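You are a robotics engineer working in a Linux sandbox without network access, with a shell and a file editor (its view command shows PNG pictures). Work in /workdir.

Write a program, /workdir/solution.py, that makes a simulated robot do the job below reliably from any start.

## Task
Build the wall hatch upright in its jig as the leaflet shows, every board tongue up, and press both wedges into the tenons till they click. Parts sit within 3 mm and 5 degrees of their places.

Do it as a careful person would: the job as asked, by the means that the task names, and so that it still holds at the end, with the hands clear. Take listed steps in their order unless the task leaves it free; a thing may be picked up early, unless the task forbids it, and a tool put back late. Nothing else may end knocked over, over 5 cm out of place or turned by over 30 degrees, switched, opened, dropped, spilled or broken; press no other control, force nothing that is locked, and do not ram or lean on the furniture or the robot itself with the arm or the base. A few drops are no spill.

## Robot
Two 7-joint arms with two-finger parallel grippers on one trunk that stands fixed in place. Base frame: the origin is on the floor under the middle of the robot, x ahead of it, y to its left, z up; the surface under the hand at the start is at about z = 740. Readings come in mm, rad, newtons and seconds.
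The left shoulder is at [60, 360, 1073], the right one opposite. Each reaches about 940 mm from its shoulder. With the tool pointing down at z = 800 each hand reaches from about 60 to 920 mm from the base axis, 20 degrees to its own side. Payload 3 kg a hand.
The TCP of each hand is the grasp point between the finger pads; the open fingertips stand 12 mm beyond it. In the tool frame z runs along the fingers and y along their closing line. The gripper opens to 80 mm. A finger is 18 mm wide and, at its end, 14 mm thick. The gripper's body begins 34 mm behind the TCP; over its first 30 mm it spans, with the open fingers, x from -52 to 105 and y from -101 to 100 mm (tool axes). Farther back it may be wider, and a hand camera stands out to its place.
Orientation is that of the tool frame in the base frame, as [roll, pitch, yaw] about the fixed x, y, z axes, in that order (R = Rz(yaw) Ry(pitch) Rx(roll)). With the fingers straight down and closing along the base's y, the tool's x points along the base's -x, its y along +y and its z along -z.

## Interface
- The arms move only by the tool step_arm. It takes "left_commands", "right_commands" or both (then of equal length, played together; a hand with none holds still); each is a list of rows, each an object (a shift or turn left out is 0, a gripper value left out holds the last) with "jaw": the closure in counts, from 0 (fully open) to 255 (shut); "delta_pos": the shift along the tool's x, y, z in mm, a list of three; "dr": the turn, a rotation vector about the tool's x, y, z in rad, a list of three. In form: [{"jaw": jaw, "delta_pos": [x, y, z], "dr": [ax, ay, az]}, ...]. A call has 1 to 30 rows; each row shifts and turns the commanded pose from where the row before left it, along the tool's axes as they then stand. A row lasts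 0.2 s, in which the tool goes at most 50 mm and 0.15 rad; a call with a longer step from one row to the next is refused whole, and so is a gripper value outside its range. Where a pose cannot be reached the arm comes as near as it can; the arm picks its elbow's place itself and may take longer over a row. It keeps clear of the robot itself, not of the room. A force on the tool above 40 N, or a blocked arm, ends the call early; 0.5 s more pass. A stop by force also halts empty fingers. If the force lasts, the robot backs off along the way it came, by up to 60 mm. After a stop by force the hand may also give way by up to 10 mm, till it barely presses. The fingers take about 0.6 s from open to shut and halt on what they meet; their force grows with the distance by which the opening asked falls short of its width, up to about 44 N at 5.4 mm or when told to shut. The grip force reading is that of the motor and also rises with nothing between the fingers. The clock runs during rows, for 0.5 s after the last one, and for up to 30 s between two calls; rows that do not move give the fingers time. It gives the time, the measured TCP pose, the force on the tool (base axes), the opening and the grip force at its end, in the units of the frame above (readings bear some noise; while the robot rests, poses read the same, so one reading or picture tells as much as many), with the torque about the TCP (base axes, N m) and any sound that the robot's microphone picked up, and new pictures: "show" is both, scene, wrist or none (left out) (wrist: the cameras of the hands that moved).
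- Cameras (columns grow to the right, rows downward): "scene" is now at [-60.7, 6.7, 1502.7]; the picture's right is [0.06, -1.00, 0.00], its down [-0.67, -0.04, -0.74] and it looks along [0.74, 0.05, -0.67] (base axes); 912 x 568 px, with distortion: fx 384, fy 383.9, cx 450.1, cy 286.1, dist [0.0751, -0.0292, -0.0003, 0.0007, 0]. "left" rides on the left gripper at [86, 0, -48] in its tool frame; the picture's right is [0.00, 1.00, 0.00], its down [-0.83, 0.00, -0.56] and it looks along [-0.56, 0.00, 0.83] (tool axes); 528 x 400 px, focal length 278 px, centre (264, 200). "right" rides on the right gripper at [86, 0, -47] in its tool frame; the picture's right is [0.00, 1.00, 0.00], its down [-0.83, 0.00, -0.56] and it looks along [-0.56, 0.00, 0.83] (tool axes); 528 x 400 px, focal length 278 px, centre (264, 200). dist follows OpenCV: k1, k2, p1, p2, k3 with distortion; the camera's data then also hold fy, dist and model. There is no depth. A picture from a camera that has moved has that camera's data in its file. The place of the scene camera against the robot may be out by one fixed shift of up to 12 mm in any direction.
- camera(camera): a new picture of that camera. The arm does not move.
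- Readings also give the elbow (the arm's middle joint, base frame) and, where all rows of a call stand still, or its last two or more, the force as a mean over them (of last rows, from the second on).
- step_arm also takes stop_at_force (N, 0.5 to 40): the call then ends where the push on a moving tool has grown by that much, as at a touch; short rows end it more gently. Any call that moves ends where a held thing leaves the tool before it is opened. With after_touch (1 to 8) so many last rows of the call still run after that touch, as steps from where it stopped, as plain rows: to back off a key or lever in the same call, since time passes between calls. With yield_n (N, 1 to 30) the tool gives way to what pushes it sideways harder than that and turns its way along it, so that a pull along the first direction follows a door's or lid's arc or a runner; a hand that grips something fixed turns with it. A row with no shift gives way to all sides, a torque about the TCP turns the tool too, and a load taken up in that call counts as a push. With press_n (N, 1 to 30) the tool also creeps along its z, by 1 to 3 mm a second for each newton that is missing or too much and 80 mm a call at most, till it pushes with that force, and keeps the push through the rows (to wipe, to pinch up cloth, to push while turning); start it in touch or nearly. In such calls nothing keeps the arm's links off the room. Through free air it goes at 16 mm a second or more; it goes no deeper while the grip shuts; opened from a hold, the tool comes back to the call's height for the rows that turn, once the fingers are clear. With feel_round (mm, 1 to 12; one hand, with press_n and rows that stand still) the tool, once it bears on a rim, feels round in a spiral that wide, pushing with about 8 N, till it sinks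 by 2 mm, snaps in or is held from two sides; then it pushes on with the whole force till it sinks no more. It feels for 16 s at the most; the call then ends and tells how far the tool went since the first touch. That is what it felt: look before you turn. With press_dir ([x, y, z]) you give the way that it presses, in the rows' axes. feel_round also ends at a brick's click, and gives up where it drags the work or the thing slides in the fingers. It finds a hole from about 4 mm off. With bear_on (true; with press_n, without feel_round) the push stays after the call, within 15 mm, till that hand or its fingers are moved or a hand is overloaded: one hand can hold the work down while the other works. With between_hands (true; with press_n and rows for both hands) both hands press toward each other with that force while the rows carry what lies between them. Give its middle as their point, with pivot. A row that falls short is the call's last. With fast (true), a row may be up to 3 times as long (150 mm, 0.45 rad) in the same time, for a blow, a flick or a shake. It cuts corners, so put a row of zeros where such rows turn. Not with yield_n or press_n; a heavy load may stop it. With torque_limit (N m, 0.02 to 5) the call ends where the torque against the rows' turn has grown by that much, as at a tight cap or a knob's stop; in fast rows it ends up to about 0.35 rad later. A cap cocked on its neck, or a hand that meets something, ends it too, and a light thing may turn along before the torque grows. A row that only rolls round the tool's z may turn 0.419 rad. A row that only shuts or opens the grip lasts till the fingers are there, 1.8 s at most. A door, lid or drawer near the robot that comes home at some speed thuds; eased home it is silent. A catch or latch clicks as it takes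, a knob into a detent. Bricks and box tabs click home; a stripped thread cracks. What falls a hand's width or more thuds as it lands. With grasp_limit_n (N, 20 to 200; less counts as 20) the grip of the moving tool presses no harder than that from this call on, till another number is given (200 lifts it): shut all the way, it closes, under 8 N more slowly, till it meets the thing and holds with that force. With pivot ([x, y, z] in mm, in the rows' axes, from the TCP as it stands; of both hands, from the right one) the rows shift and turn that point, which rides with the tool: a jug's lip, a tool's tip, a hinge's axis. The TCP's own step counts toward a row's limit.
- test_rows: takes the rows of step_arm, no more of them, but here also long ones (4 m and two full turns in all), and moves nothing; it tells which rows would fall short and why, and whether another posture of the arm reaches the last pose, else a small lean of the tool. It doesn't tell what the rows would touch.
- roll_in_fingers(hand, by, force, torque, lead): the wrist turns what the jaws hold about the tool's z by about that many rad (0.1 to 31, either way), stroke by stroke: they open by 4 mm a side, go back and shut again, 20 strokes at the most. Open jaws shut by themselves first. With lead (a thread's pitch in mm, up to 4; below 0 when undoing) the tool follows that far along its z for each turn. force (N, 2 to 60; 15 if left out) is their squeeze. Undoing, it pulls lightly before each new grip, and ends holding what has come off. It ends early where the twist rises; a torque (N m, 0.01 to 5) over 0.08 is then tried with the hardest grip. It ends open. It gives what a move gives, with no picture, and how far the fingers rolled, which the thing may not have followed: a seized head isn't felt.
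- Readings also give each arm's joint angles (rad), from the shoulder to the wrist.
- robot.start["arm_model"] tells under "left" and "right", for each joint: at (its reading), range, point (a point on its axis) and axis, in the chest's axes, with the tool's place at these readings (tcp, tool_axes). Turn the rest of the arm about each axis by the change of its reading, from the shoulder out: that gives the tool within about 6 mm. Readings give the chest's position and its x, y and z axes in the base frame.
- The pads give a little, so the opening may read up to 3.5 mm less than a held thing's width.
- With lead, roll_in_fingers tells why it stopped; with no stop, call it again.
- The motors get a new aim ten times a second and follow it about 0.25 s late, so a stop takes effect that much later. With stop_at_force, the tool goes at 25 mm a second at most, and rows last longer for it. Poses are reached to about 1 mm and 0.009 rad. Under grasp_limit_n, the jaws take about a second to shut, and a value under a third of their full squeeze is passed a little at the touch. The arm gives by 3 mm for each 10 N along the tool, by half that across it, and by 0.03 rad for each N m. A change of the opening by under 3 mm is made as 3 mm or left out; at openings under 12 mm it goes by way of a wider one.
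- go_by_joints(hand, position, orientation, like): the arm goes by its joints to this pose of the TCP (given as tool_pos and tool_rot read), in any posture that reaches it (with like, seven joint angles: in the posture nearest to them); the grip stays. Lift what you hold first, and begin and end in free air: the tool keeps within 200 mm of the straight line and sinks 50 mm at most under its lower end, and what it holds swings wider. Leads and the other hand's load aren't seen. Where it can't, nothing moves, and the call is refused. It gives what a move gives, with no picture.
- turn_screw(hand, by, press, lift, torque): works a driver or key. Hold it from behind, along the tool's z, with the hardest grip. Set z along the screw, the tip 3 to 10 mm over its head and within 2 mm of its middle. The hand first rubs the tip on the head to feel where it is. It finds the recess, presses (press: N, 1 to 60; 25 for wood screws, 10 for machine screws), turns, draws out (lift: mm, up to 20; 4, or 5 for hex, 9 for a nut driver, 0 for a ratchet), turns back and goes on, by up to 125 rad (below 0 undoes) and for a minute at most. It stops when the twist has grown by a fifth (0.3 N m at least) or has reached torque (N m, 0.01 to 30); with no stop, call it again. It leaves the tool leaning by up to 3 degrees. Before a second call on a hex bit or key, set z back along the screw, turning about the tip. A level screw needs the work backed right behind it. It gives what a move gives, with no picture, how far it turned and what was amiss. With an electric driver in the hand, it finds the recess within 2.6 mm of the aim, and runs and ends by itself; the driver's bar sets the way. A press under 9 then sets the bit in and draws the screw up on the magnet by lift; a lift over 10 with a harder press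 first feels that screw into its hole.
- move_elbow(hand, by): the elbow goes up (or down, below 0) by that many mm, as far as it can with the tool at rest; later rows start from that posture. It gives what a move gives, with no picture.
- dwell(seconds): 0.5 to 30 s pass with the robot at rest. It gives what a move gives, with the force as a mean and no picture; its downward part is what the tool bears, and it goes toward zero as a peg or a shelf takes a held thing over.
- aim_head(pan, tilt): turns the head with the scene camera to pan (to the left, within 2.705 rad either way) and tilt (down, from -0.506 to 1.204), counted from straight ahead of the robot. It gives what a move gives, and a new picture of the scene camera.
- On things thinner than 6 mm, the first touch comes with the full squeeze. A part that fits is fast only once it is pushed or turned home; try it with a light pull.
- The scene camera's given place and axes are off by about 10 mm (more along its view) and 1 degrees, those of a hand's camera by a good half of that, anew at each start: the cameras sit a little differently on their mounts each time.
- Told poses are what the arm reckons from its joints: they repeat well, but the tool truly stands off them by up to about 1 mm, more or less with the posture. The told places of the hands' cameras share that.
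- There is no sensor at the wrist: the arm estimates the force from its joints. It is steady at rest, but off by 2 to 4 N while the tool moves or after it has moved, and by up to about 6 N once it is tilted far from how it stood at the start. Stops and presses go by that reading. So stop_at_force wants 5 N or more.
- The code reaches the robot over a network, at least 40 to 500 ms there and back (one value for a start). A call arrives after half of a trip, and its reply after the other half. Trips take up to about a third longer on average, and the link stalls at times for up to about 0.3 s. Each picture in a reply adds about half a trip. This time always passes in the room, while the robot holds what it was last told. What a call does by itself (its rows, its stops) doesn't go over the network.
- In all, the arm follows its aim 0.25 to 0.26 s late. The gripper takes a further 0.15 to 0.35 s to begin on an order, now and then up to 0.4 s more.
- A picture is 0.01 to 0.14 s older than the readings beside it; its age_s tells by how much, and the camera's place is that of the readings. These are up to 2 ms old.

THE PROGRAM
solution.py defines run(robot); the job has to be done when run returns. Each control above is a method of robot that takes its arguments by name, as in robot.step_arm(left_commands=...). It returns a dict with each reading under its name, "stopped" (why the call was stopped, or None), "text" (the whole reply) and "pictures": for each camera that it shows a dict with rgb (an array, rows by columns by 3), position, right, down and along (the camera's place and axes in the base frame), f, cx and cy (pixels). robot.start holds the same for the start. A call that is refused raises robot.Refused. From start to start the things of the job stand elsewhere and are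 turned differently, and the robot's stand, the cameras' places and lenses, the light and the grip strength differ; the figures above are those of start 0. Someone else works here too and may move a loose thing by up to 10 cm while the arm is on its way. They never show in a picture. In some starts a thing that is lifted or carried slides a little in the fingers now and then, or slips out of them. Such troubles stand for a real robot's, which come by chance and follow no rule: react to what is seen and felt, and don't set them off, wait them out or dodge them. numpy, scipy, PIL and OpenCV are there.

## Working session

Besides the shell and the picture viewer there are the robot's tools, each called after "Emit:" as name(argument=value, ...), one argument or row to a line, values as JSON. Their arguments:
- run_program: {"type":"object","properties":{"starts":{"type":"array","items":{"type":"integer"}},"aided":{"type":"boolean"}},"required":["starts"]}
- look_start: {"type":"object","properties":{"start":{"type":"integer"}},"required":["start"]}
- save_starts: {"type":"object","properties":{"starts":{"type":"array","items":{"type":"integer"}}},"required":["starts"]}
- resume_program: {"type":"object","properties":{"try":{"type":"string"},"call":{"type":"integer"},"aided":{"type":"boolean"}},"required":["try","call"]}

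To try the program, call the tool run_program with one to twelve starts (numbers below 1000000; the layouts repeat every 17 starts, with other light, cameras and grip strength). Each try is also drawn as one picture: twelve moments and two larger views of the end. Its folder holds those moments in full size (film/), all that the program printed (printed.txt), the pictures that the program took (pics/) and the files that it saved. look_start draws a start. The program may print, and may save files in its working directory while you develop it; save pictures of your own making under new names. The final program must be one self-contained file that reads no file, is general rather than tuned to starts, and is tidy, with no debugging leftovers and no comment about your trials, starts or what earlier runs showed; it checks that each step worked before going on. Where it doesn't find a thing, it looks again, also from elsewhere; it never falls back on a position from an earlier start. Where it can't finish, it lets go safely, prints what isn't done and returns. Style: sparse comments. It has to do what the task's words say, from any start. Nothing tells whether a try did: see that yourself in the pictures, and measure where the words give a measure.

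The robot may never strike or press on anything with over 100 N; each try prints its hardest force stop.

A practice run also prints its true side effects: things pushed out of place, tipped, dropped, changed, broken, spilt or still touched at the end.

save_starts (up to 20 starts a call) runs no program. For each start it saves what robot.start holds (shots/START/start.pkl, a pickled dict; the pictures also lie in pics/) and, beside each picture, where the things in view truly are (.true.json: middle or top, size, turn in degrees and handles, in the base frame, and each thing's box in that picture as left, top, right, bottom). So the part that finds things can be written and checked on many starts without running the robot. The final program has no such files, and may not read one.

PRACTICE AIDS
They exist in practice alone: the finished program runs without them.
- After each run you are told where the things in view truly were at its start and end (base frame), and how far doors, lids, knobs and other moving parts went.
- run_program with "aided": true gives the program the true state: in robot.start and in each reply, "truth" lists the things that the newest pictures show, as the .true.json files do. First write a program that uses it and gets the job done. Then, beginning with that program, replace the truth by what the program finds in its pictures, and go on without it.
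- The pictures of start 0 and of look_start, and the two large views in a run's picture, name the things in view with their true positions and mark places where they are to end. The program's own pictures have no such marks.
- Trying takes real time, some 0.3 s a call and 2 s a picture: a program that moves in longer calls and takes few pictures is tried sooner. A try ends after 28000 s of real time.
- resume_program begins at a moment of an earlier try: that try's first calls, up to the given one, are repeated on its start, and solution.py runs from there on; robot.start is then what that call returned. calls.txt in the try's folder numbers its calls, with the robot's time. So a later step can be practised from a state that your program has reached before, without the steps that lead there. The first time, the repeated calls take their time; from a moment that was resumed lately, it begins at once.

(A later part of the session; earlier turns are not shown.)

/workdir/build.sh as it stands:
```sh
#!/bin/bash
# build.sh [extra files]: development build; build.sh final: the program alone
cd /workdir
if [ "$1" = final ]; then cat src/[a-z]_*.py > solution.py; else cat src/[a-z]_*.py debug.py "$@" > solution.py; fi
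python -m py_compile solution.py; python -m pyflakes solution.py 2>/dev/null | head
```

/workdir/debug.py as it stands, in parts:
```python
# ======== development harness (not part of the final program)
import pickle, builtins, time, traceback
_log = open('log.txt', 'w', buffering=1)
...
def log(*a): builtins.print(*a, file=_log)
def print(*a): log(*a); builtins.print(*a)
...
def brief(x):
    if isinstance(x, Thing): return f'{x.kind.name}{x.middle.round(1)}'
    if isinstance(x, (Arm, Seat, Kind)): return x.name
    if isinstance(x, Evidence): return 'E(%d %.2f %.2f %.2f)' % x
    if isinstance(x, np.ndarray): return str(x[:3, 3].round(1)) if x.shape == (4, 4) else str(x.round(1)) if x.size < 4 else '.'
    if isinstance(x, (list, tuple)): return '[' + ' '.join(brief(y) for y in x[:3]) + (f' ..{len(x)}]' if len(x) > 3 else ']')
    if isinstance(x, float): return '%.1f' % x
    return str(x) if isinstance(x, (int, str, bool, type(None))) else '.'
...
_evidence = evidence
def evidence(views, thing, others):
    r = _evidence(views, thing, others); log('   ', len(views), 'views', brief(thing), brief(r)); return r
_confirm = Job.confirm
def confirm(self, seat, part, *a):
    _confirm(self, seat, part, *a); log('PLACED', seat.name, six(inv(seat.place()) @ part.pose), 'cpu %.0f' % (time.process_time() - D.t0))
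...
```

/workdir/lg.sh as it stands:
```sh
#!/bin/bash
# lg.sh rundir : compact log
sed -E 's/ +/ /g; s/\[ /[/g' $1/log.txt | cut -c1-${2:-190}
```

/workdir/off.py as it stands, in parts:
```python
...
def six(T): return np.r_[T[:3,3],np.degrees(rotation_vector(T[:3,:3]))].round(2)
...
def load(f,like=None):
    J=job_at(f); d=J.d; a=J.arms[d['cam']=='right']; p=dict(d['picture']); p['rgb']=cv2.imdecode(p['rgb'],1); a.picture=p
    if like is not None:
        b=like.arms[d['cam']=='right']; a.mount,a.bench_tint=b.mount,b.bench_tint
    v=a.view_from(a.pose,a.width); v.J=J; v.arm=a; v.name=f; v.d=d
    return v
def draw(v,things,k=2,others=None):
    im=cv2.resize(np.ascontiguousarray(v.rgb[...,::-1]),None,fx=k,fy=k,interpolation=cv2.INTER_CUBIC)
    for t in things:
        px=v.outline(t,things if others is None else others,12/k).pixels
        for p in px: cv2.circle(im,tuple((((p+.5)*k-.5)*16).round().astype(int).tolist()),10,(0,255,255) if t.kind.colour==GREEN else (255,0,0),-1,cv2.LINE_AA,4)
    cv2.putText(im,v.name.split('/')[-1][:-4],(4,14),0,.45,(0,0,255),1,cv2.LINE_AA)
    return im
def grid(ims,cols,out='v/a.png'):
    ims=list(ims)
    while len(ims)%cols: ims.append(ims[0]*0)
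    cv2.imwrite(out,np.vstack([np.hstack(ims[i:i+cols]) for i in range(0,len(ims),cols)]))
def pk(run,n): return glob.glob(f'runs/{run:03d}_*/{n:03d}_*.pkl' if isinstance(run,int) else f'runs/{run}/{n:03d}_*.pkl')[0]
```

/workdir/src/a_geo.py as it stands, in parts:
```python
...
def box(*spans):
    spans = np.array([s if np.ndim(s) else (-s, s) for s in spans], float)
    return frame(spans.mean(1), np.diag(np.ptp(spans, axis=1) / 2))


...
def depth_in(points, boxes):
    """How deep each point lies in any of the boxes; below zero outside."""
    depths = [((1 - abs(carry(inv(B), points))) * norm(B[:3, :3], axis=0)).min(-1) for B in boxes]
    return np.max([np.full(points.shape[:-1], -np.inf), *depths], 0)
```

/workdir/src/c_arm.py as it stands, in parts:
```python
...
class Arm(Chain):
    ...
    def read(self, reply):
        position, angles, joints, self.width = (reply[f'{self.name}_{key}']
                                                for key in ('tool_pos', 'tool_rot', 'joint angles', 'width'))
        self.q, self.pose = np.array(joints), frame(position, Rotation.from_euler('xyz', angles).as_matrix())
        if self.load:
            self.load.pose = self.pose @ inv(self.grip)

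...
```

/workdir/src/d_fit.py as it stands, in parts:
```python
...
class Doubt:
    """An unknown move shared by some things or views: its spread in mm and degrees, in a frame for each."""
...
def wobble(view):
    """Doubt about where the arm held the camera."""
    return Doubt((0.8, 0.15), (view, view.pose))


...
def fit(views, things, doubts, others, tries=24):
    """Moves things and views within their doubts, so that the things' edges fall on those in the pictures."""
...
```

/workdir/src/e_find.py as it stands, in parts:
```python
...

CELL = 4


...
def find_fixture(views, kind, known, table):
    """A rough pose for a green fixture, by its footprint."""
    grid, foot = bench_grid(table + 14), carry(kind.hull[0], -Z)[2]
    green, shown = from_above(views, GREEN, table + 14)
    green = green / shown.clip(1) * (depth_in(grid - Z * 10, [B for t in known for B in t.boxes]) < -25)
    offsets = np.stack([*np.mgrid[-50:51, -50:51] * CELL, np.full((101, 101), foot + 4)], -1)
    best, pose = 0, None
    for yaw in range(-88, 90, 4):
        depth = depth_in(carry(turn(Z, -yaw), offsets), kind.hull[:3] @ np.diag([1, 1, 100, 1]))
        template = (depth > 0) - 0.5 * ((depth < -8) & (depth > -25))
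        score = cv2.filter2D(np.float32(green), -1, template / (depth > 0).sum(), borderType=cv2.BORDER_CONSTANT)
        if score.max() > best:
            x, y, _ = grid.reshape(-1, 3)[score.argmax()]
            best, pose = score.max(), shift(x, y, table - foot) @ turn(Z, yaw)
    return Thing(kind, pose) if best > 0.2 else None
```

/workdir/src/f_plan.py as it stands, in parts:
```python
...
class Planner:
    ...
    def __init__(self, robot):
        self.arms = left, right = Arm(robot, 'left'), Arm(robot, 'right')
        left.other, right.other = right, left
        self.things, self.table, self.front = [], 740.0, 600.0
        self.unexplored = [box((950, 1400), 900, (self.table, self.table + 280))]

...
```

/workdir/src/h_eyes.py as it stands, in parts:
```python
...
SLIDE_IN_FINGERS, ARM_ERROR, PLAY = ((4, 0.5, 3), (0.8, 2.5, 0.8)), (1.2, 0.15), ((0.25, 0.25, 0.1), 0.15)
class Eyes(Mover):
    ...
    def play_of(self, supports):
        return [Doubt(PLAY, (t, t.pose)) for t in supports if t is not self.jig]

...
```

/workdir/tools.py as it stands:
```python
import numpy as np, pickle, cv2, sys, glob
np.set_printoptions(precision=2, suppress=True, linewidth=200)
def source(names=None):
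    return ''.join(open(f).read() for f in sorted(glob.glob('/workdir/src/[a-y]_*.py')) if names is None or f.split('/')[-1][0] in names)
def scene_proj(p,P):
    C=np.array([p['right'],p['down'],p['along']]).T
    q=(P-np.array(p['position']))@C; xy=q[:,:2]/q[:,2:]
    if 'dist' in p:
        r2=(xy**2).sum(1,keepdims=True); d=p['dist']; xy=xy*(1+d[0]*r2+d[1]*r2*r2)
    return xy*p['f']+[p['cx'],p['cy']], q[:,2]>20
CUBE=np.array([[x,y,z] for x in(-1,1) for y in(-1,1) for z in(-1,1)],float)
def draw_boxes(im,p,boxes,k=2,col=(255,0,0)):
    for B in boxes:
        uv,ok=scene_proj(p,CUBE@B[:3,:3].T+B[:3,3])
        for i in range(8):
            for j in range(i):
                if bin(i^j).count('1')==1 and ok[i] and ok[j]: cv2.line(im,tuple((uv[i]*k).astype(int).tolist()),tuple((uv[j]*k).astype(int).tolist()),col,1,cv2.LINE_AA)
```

View /workdir/v/a.png

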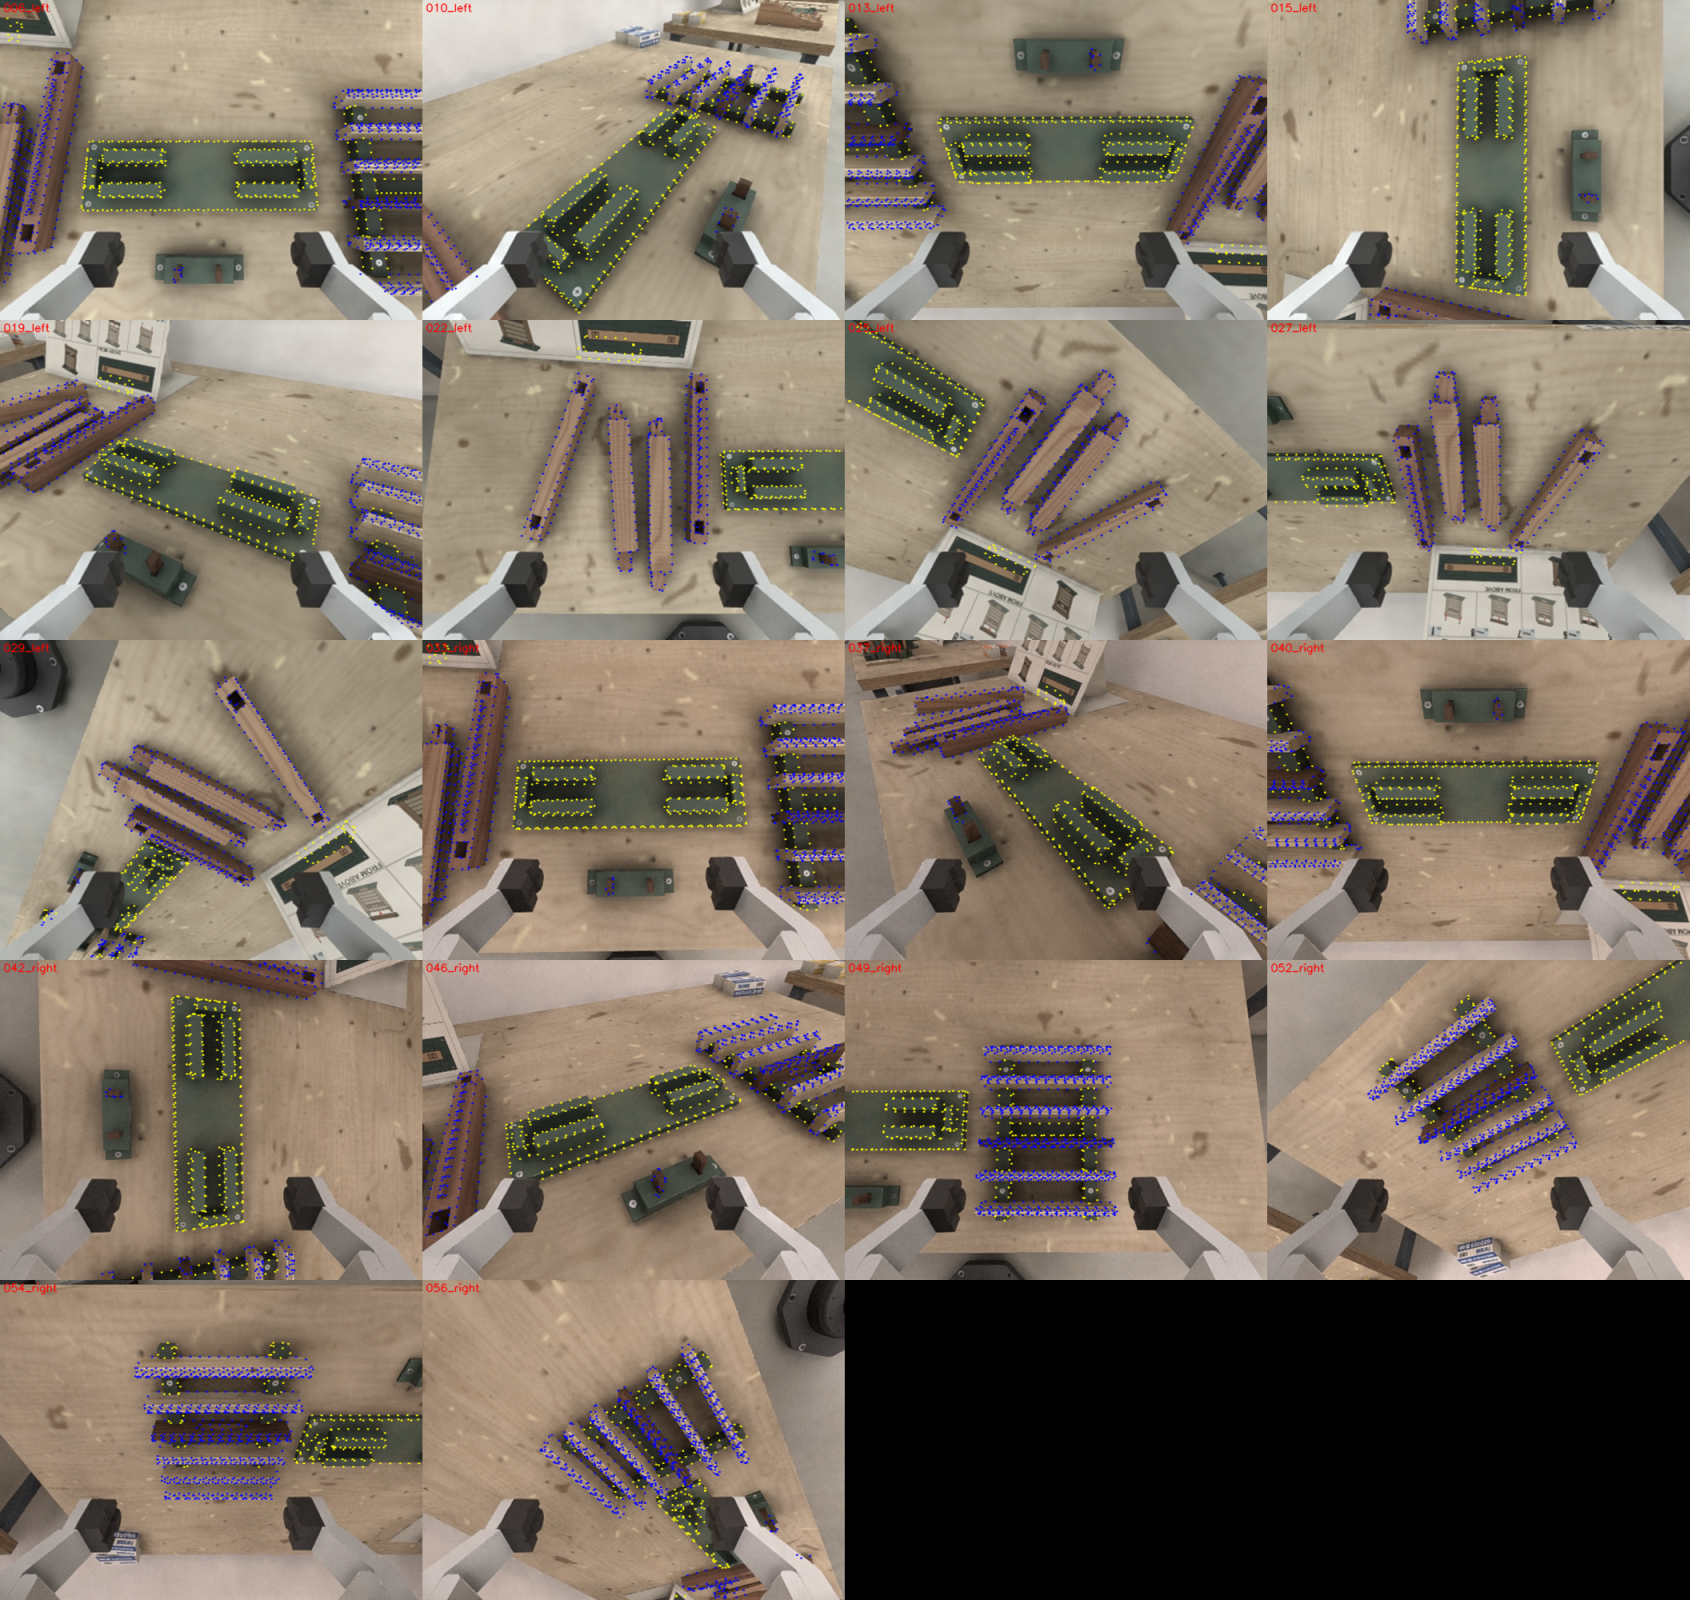

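View /workdir/v/b.png

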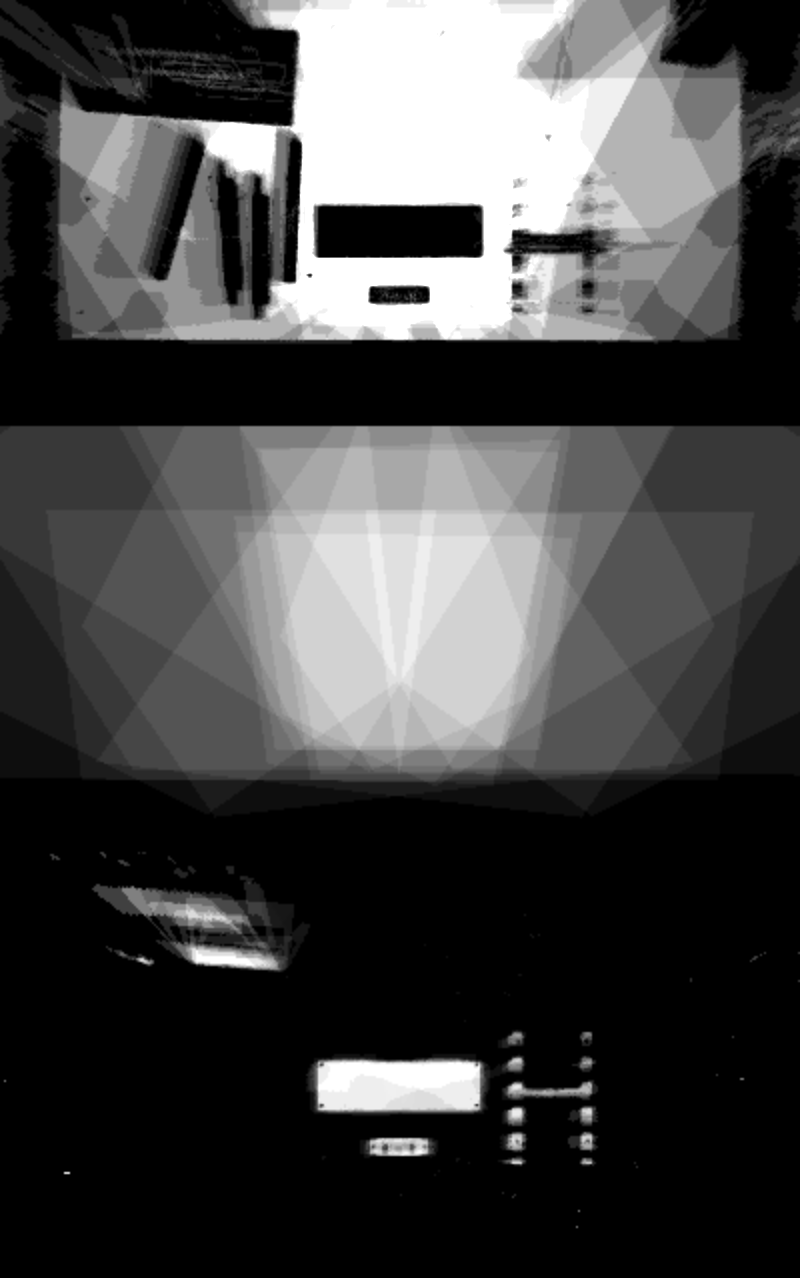

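```bash
cd /workdir && python - <<'E'
p='src/e_find.py'; s=open(p).read()
s=s.replace("CELL = 4\n","CELL, REACH = 4, 950\n")
s=s.replace("""    green = green / shown.clip(1) * (depth_in(grid - Z * 10, [B for t in known for B in t.boxes]) < -25)
""","""    green = green / shown.clip(1) * (depth_in(grid - Z * 10, [B for t in known for B in t.boxes]) < -25)
    green *= grid[..., 0] < REACH
""")
open(p,'w').write(s)
p='src/f_plan.py'; s=open(p).read()
s=s.replace("box((950, 1400), 900,","box((REACH, 1400), 900,")
open(p,'w').write(s)
p='debug.py'; s=open(p).read()
s=s.replace("r = _evidence(views, thing, others); log('   ', len(views), 'views', brief(thing), brief(r)); return r",
"""r = _evidence(views, thing, others)
    if sys._getframe(1).f_code.co_name not in ('<lambda>', '<dictcomp>') and not (sys._getframe(1).f_code.co_name == 'find_part' and r.speaks_against): log('   ', len(views), 'views', brief(thing), brief(r))
    return r""").replace("import pickle,","import sys, pickle,")
open(p,'w').write(s)
E
./build.sh; python --version
```

```text
Python 3.13.15
```

Emit:
run_program(
  starts=[1],
  aided=true,
)

```text
start 1: the program ran to its end; ended at 976 s after 548 calls; force stops 0; side effects: none; picture: runs/019_start1/film.png
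truly, at the start (base frame, mm): tongued rail middle [824.0, 213.0, 760.0], turned -3.0 degrees; grooved rail middle [827.0, 440.0, 757.0], turned -16.0 degrees; grooved stile middle [752.0, 277.0, 753.0], turned -90.0 degrees; grooved stile middle [781.0, 338.0, 753.0], turned -86.0 degrees; pale hatch board middle [645.0, -305.0, 769.0], turned -90.0 degrees; pale hatch board middle [695.0, -305.0, 769.0], turned -90.0 degrees; pale hatch board middle [795.0, -305.0, 769.0], turned -90.0 degrees; pale hatch board middle [845.0, -305.0, 769.0], turned -90.0 degrees; slotted hatch board middle [745.0, -305.0, 769.0], turned -90.0 degrees; pale hatch board middle [895.0, -305.0, 769.0], turned -90.0 degrees; tenon wedge middle [660.0, 25.0, 765.0], turned -90.0 degrees; tenon wedge middle [660.0, -25.0, 765.0], turned -90.0 degrees
truly, at the end (base frame, mm): tongued rail middle [785.0, 0.0, 772.0], turned -90.0 degrees; grooved rail middle [786.0, 0.0, 1020.0], turned -90.0 degrees; grooved stile middle [785.0, -112.0, 896.0], turned 90.0 degrees; grooved stile middle [786.0, 112.0, 896.0], turned -90.0 degrees; pale hatch board middle [786.0, 0.0, 843.0], turned 90.0 degrees; pale hatch board middle [785.0, 1.0, 807.0], turned 90.0 degrees; pale hatch board middle [786.0, -1.0, 879.0], turned 90.0 degrees; pale hatch board middle [786.0, 1.0, 915.0], turned -90.0 degrees; slotted hatch board middle [786.0, 0.0, 951.0], turned 90.0 degrees; pale hatch board middle [786.0, 1.0, 987.0], turned -90.0 degrees; tenon wedge middle [786.0, 116.0, 1036.0], turned -90.0 degrees; tenon wedge middle [785.0, -116.0, 1036.0], turned -90.0 degrees
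The hatch is built and both wedges have clicked.
calls 546 clock 976.1 cpu 133 75:feel tongued rail; 362:refused; 449:refused
```

```bash
cd /workdir; ./lg.sh runs/019_start1 170 | grep -v "go_b\|18 views" | sed -E 's/ \[[-0-9. ]+\] *$//' | sed -n '24,230p'
```

```text
 56 shot right
> 57 find_missing
> 57 pick [bottom rail]
 60 124.6 l step [798.6, 213.5, 817.1] w 34.9 [-1.8, 1.3, 1.4]
> 60 check_pick left tongued rail[823.6 212.6 756.7]
 61 shot left
 1 views tongued rail[823.5 212.4 755.8] E(312 0.48 0.61 1.00)
 62 125.8 l step [798.6, 213.7, 817.2] w 34.9 [-1.9, 3.0, 0.0]
 63 128.9 l step [798.6, 213.3, 761.8] w 34.9 [-1.8, 0.7, 0.1]
 64 130.1 l step [798.6, 213.3, 761.7] w 25.7 [-2.0, 0.3, -0.1]
 65 131.9 l step [798.2, 213.6, 816.8] w 25.7 [-2.4, 0.3, -2.5]
> 65 measure left [] {}
 66 shot left
 1 views tongued rail[823.4 212.4 811.7] E(218 0.57 0.45 0.89)
 in hand change [-0.4 -0. -0.7 -0.1 -0.6 0.1] tongued rail[823.4 212.4 811.7] 0.1s
 truth tongued rail [824.0, 213.0, 815.0] -3.0 0
> 66 insert left bottom rail . [0. 0. 0.] 0
> 68 measure left [[jig[784.8 -0.3 747. ]] 0.8] {}
 69 shot left
 72 shot right
 2 views tongued rail[787.1 1.8 812.1] E(559 0.68 0.63 0.84)
 in hand change [1.8 2. 0.2 -0.4 0.5 -0.1] tongued rail[787.1 1.8 812.1] 0.6s
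 truth tongued rail [785.0, 0.0, 816.0] -90.0 0
 73 141.3 l step [783.1, 23.4, 818.7] w 25.7 [-1.0, 1.3, -1.1]
 74 142.7 l step [783.0, 23.3, 804.7] w 25.7 [-3.0, 1.8, -0.4]
 75 144.2 l step [784.3, 24.2, 792.9] w 25.7 [0.0, 1.3, -3.1] [0.35 1.19 0.11 0.91 0.07 0.99 -1.23] {'stopped in row 2 (left hand)': "the force on the tool changed by as 
= 75 lower left 788.7 9 -> 4.2
 76 148.6 l step [784.5, 24.8, 773.4] w 25.7 [-2.7, 2.9, 1.7] [0.36 1.24 0.1 0.87 0.06 0.98 -1.22] {'the left tool went since the first touch': [-0.3, -0.1, -7.6], 'stopp
= 76 lower left 788.7 9 -> -15.3
> 76 measure left [[jig[784.8 -0.3 747. ]]] {'stay': True}
 77 shot left
 78 shot right
 2 views tongued rail[784.8 -0.2 768.9] E(438 0.64 0.46 0.85)
 in hand change [-1.7 -1.7 -0.9 0.4 -1.3 0.1] tongued rail[784.8 -0.2 768.9] 0.2s
 truth tongued rail [785.0, 0.0, 772.0] -90.0 0
 79 150.1 l step [784.7, 24.9, 773.5] w 25.7 [-2.1, 2.8, 0.8]
= 79 lower left 772.7 16 -> 0.8
= 79 enter left bottom rail 775.7 0 -> True
 80 151.1 l step [784.8, 24.8, 772.4] w 37.8 [-2.5, 1.3, 1.2]
 81 152.3 l step [784.3, 24.6, 804.7] w 37.8 [-1.4, 1.8, -1.4]
> 81 confirm bottom rail tongued rail[784.8 -0.3 770. ] right False
> 81 locate_seated tongued rail[784.8 -0.3 770. ] [jig[784.8 -0.3 747. ]] right
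 82 shot right
 85 shot right
 2 views tongued rail[785.3 -0.1 768.4] E(505 0.67 0.61 1.00)
PLACED bottom rail [0.6 0.1 -1.6 -0.2 0.3 179.9] cpu 43
> 85 pick [left stile right stile]
 88 165.5 l step [777.3, 337.3, 817.6] w 42.8 [-1.2, 0.8, 0.4]
> 88 check_pick left stile[777.4 337.1 753.2]
 89 shot left
 1 views stile[776.7 337.1 753.3] E(198 0.68 0.38 1.00)
 90 166.7 l step [776.5, 337.0, 817.5] w 42.8 [-1.6, 0.8, 0.5]
 91 169.7 l step [776.5, 336.4, 762.2] w 42.8 [-0.9, 0.7, 0.6]
 92 171.4 l step [776.5, 336.4, 762.3] w 33.7 [-1.1, 0.6, 0.9]
 93 173.2 l step [776.3, 336.7, 817.0] w 33.7 [-3.6, 0.8, -0.4]
> 93 measure left [] {}
 94 shot left
 95 shot right
 2 views stile[777.1 337.1 807.6] E(355 0.69 0.52 0.99)
 in hand change [-0.8 0.3 0.4 0.1 0. 0.1] stile[777.1 337.1 807.6] 0.1s
 truth grooved stile [781.0, 337.0, 808.0] -86.0 90
> 95 insert left left stile . [0. 0. 0.] 0
> 98 measure left [[tongued rail[785.3 -0.1 768.4]] 0.8] {}
 99 shot left
 102 shot right
 107 shot right
 3 views stile[786.1 112.5 942.5] E(733 0.73 0.54 0.99)
 in hand change [-0.7 0.5 0.5 0.1 -0.1 -0.2] stile[786.1 112.5 942.5] 0.6s
 truth grooved stile [787.0, 111.0, 945.0] -90.0 0
 108 197.2 l step [776.4, 111.5, 940.6] w 33.7 [-0.9, 0.7, -0.4]
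 109 198.6 l step [775.2, 111.2, 926.5] w 33.7 [-2.1, 0.2, 0.8]
 110 200.0 l step [775.5, 111.6, 910.6] w 33.7 [-1.0, -1.0, 0.2]
= 110 lower left 910.4 9 -> 0.2
 111 201.7 l step [775.6, 111.6, 892.1] w 33.5 [-5.2, -0.1, 8.2]
= 111 lower left 889.4 16 -> 2.7
= 111 enter left left stile 892.4 0 -> True
 112 203.7 l step [775.6, 111.6, 892.0] w 45.5 [-3.3, -1.0, 2.5]
 113 204.9 l step [730.1, 111.2, 889.2] w 45.5 [-2.2, -1.6, 1.7]
> 113 confirm left stile stile[785.5 111.9 893.9] right False
> 113 locate_seated stile[785.5 111.9 893.9] [tongued rail[785.4 -0.1 768.4]] right
 116 shot right
 118 shot right
 2 views stile[785.8 112.2 893. ] E(576 0.68 0.55 0.99)
PLACED left stile [-0.4 -0.2 -0.9 0.1 -0.1 -0.3] cpu 47
> 118 pick [right stile]
 122 222.4 l step [748.6, 276.1, 816.9] w 42.5 [-2.1, 1.7, -0.4]
> 122 check_pick left stile[748.5 276.1 752.7]
 123 shot left
 1 views stile[747.6 276.2 753. ] E(164 0.56 0.33 1.00)
 124 223.6 l step [747.3, 276.2, 816.9] w 42.5 [-2.6, 0.8, 0.3]
 125 226.6 l step [747.5, 275.7, 762.1] w 42.5 [-0.8, 2.0, 1.5]
 126 228.3 l step [747.2, 275.7, 762.0] w 33.7 [-1.7, 2.9, 0.4]
 127 230.2 l step [747.3, 276.0, 816.9] w 33.7 [-1.5, 1.8, -0.7]
> 127 measure left [] {}
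 128 shot left
 129 shot right
 2 views stile[749.3 276.5 807.7] E(274 0.65 0.57 1.00)
 in hand change [-2. 0.5 0.2 -0.1 -0.2 -0.1] stile[749.3 276.5 807.7] 0.1s
 truth grooved stile [752.0, 276.0, 808.0] -90.0 90
> 129 hand_over left [right stile]
 137 248.9 r step [658.2, -21.3, 1123.7] w 29.2 [1.6, -1.6, 0.7]
> 137 measure left [] {'stay': True}
 138 shot left
 139 shot right
 2 views stile[642.6 81.5 975.2] E(304 0.71 0.68 1.00)
 in hand change [1.5 -1.2 -0.6 -0.1 0.2 0.4] stile[642.6 81.5 975.2] 0.1s
 truth grooved stile [644.0, 80.0, 978.0] -172.0 35
 140 250.3 r step [655.1, -20.6, 1122.3] w 29.2 [2.1, -1.8, 0.5]
 141 253.3 r step [652.2, 10.7, 1077.5] w 29.2 [2.4, -2.2, 0.2]
 142 254.3 r step [652.2, 10.6, 1077.5] w 13.9 [2.5, -2.3, 0.2]
 143 256.3 l step [642.1, 88.8, 979.8] w 48.6 [-2.0, 1.8, 0.0]
 144 257.7 l step [634.3, 133.1, 1011.4] w 48.6 [-1.8, 0.0, -1.2]
> 144 measure right [] {}
 145 shot right
 1 views stile[642.3 81.5 975.1] E(212 0.74 0.59 1.00)
 in hand change [-0.6 0. -0.3 0.2 0.1 0.2] stile[642.3 81.5 975.1] 0.1s
 truth grooved stile [644.0, 80.0, 977.0] -171.0 35
> 145 insert right right stile . [0. 0. 0.] 0
> 147 measure right [[tongued rail[785.4 -0. 768.4]] 0.8] {}
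 148 shot right
 154 275.1 l step [724.5, -149.4, 872.3] w 79.6 [-1.7, 0.8, 1.3]
 155 shot left
 160 shot left
 3 views stile[785.8 -113.3 942.4] E(494 0.70 0.58 1.00)
 in hand change [2.2 -0.2 -0.4 -0.1 -0.4 -0.5] stile[785.8 -113.3 942.4] 2.0s
 truth grooved stile [786.0, -113.0, 945.0] 90.0 0
 161 284.7 r step [785.3, -113.9, 1065.6] w 13.9 [2.0, -1.2, -1.1]
 162 286.1 r step [785.7, -113.9, 1052.1] w 13.9 [1.6, -1.0, -0.9]
 163 287.5 r step [785.4, -114.0, 1036.3] w 13.9 [0.7, -0.6, -0.5]
= 163 lower right 1036.0 9 -> 0.3
 164 289.2 r step [785.5, -113.7, 1018.4] w 13.9 [1.2, -0.2, 4.8]
= 164 lower right 1015.0 16 -> 3.4
= 164 enter right right stile 1018.0 0 -> True
 165 290.6 r step [785.5, -113.7, 1018.4] w 25.9 [1.6, -0.1, 0.3]
 166 291.8 r step [785.4, -113.6, 1052.2] w 25.9 [1.8, -1.2, -1.3]
> 166 confirm right stile stile[785.3 -112.1 893.9] left False
> 166 locate_seated stile[785.3 -112.1 893.9] [tongued rail[785.3 -0.1 768.4]] left
 170 shot left
 1 views stile[784.5 -112.3 893.1] E(198 0.76 0.56 1.00)
PLACED right stile [-0.3 -0.4 -0.8 -0.1 -0.2 -2.1] cpu 53
> 170 pick [board 1]
 176 314.0 r step [694.8, -303.6, 831.7] w 20.9 [1.5, -0.7, -1.0]
> 176 check_pick right pale board[694.8 -304.6 767.9]
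 177 shot right
 1 views pale board[694.7 -306.1 767.1] E(572 0.62 nan 1.00)
 178 315.3 r step [695.0, -305.3, 831.1] w 20.9 [1.7, 0.0, -1.0]
 179 318.3 r step [694.8, -305.0, 776.3] w 20.9 [1.6, -0.2, -1.0]
 180 319.5 r step [694.8, -305.0, 776.2] w 11.5 [1.5, -0.1, -1.1]
 181 321.3 r step [694.5, -304.9, 830.8] w 11.5 [1.6, 0.2, -2.5]
> 181 measure right [] {}
 182 shot right
 185 shot left
 2 views pale board[693.3 -305. 820.7] E(742 0.72 0.53 0.98)
 in hand change [-0.3 1.2 0.9 0.1 -0.4 0. ] pale board[693.3 -305. 820.7] 0.2s
 truth pale hatch board [694.0, -305.0, 823.0] -90.0 0
> 185 insert right board 1 . [0. 0. 0.] 40
> 190 measure right [[stile[785.8 112.2 893. ] stile[784.5 -112.3 893.1]] 0.8] {}
 191 shot right
 194 shot left
 199 shot left
 3 views pale board[743.6 -0.3 1023. ] E(1044 0.68 0.62 0.94)
 in hand change [-1.3 -1.2 1.1 0.2 -0.1 0.3] pale board[743.6 -0.3 1023. ] 1.0s
 truth pale hatch board [744.0, 0.0, 1027.0] 90.0 0
 200 356.4 r step [745.5, 1.4, 1035.9] w 11.5 [1.2, -0.8, -0.6]
 201 358.8 r step [785.6, 1.4, 1034.9] w 11.5 [1.5, -0.3, -0.6]
 202 360.3 r step [785.2, 1.5, 1019.0] w 11.5 [1.0, -1.7, -1.4]
= 202 lower right 1019.0 9 -> 0.0
> 202 measure right [[stile[786.1 111.9 893.1] stile[784.8 -112.2 893.1]]] {'stay': True}
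 203 shot right
 204 shot left
 2 views pale board[785.6 0.9 1007.2] E(796 0.74 nan 0.96)
 in hand change [0.2 0.4 0.6 0.2 0.2 -0.1] pale board[785.6 0.9 1007.2] 0.2s
 truth pale hatch board [785.0, 1.0, 1012.0] 90.0 0
 205 368.1 r step [785.5, 0.9, 854.3] w 11.7 [1.4, -0.9, -0.2]
= 205 lower right 854.0 16 -> 0.3
= 205 enter right board 1 814.0 40 -> True
 206 369.3 r step [785.6, 0.9, 854.3] w 23.8 [1.6, -1.0, 0.2]
 207 371.8 r step [785.5, 0.8, 1034.9] w 23.8 [1.4, -0.9, -1.1]
> 207 confirm board 1 pale board[785.3 -0.1 802.6] left False
> 207 locate_seated pale board[785.3 -0.1 802.6] [stile[785.9 111.8 893.1] stile[784.7 -112.1 893.1]] left
 211 shot left
 214 shot left
 2 views pale board[784.7 -0.1 803.6] E(853 0.62 nan 1.00)
PLACED board 1 [-0.6 -0.1 1. -0. -0. -179.6] cpu 61
> 214 pick [board 2]
 220 400.0 r step [645.6, -298.7, 831.8] w 20.7 [2.2, -0.6, -1.1]
> 220 check_pick right pale board[645.4 -305.6 767.6]
 221 shot right
 1 views pale board[644.8 -306.2 767. ] E(603 0.66 nan 1.00)
 222 401.3 r step [644.7, -299.5, 830.6] w 20.7 [2.1, -0.2, -1.3]
 223 404.3 r step [644.8, -299.6, 776.0] w 20.7 [0.8, 0.6, 0.2]
 224 405.5 r step [644.7, -299.3, 775.9] w 11.5 [0.9, 0.0, 0.1]
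 225 407.3 r step [644.4, -299.7, 830.7] w 11.5 [0.5, -0.6, -2.1]
> 225 measure right [] {}
 226 shot right
 230 shot left
 2 views pale board[643. -305. 821.5] E(617 0.60 0.45 0.97)
 in hand change [-0.7 1.5 0. 0.3 -0.6 -0.1] pale board[643. -305. 821.5] 0.3s
 truth pale hatch board [644.0, -306.0, 823.0] -90.0 0
> 230 insert right board 2 . [0. 0. 0.] 20
> 233 measure right [[stile[786.2 112. 893.1] stile[784.4 -112.2 893.1]] 0.8] {}
 234 shot right
 239 shot left
 241 shot left
 3 views pale board[743.9 0.7 1023.2] E(1096 0.71 0.61 0.98)
 in hand change [-0.2 -1.2 1.5 0.3 0.2 0.4] pale board[743.9 0.7 1023.2] 1.0s
 truth pale hatch board [744.0, 1.0, 1027.0] 89.0 0
```

View /workdir/runs/019_start1/film.png

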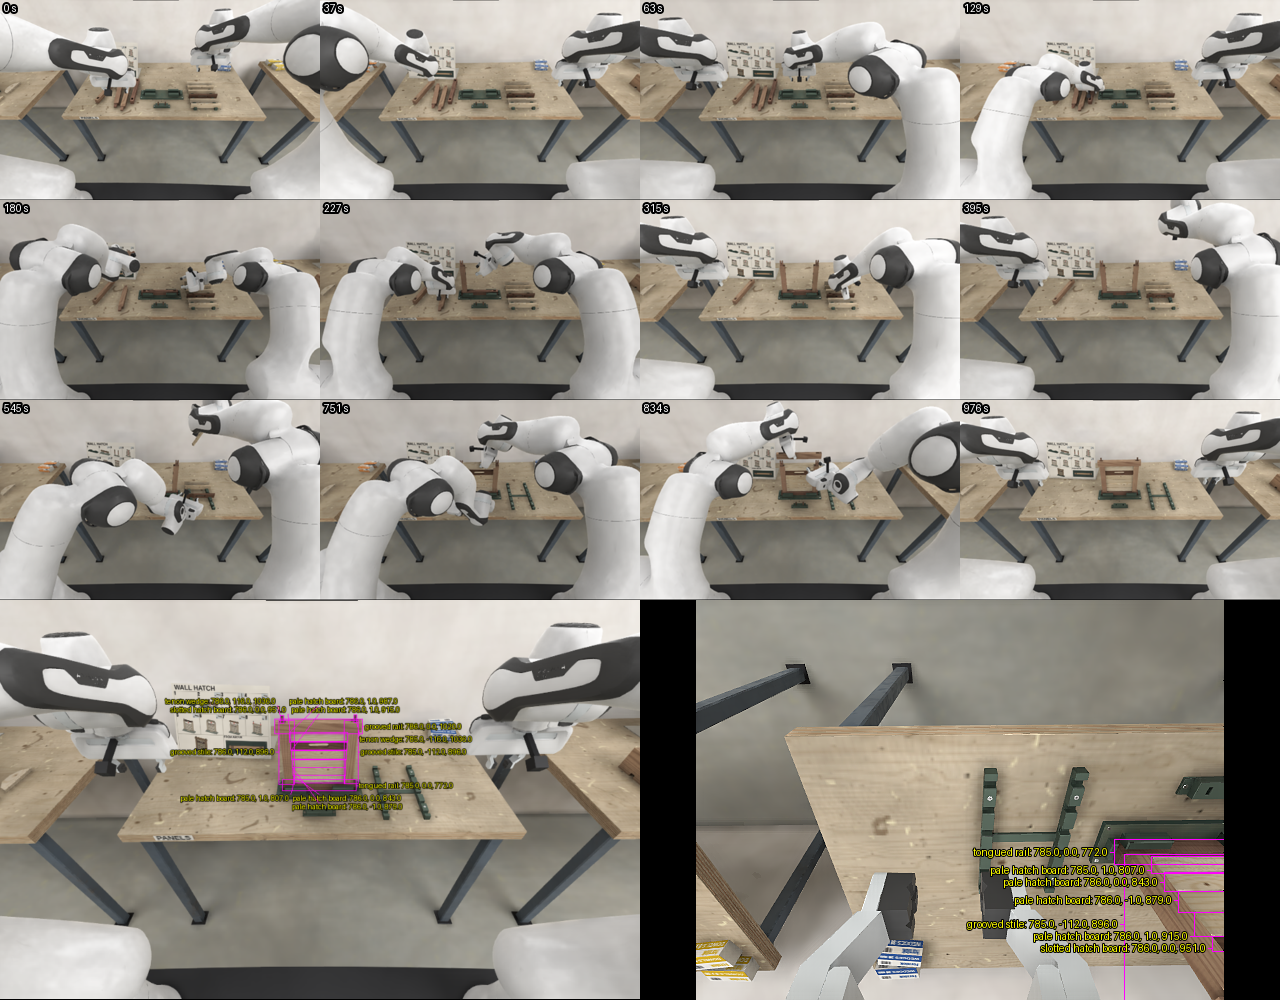

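```bash
cd /workdir && cat > t23.py <<'E'
from off import *
run=sys.argv[1]; ns=[int(x) for x in sys.argv[2:]]
views=[load(pk(run,n)) for n in ns]; J=views[-1].J
arm=next(a for a in J.arms if a.load); part=arm.load; own=next(v for v in views if v.arm.name==arm.name)
sup=[J.jig] if not J.placed else [t for t in J.placed.values()][:3]
print(six(part.pose),six(J.jig.pose))
a=[draw(v,[part,*sup],2,J.things) for v in views]
doubts = [Doubt(SLIDE_IN_FINGERS, (part, arm.pose)), Doubt(ARM_ERROR, (part, arm.pose), (own, arm.pose)), *J.play_of(sup)]
p0=[v.pose for v in views]
fit(views,[part,*sup],doubts+[wobble(v) for v in views],J.things)
print(six(part.pose),[six(inv(p)@v.pose) for p,v in zip(p0,views)])
grid(a+[draw(v,[part,*sup],2,J.things) for v in views],len(views))
for a in J.arms: print(six(a.mount))
E
python t23.py 019_start1 69 72
```

```text
[ 784.95   -0.01  795.86   -0.04    0.05 -179.78] [784.78  -0.32 753.     0.     0.     0.12]
[ 787.21    1.96  795.11    0.6     0.88 -179.61] [array([ 1.48, -1.38, -0.85,  0.38,  0.61,  0.03]), array([-0.62, -1.27,  0.03, -0.24,  0.3 , -0.03])]
[ 89.34   1.03 -54.62 -26.46 -26.09  87.15]
[ 85.65   5.   -57.25 -27.28 -27.08  87.38]
```

View /workdir/v/a.png

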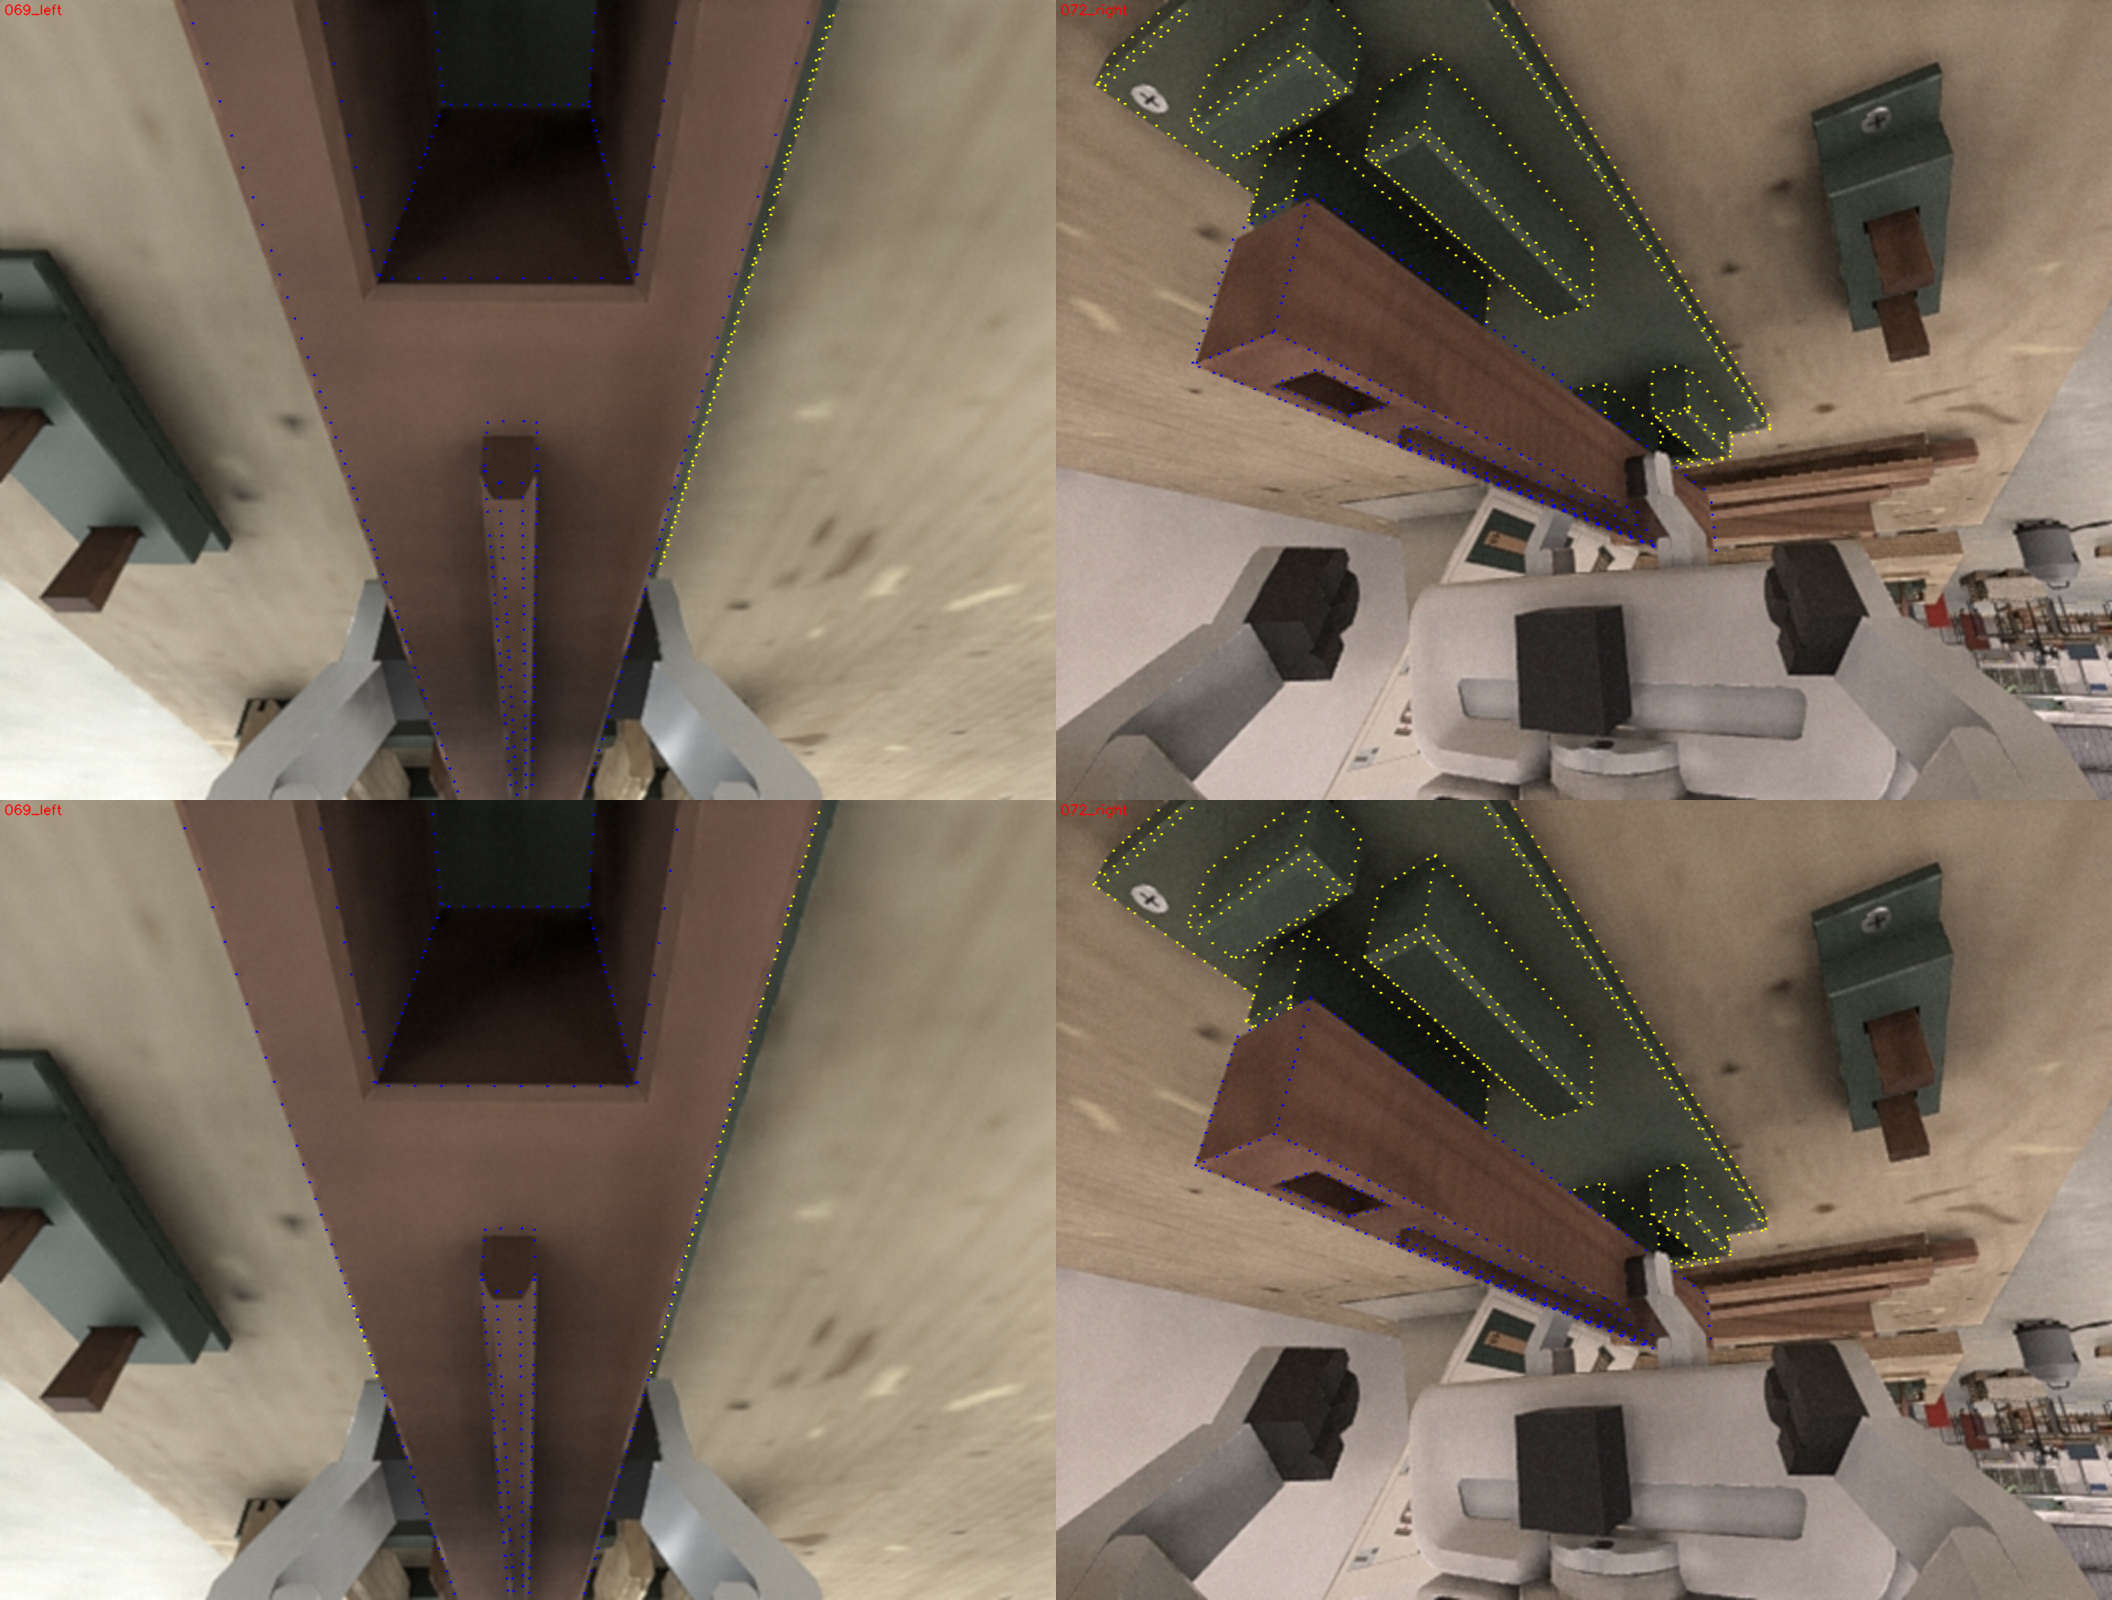

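```bash
cd /workdir && (nohup bash -c 'for i in $(seq 1 240); do echo $(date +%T) $(ps -eo rss,cmd | grep robot_link | grep -v grep | awk "{n++; s+=\$1; if(\$1>m)m=\$1} END {print n, s/1000, m/1000}"); sleep 15; done' > mem.txt 2>&1 &)
```

```text
(no output)
```

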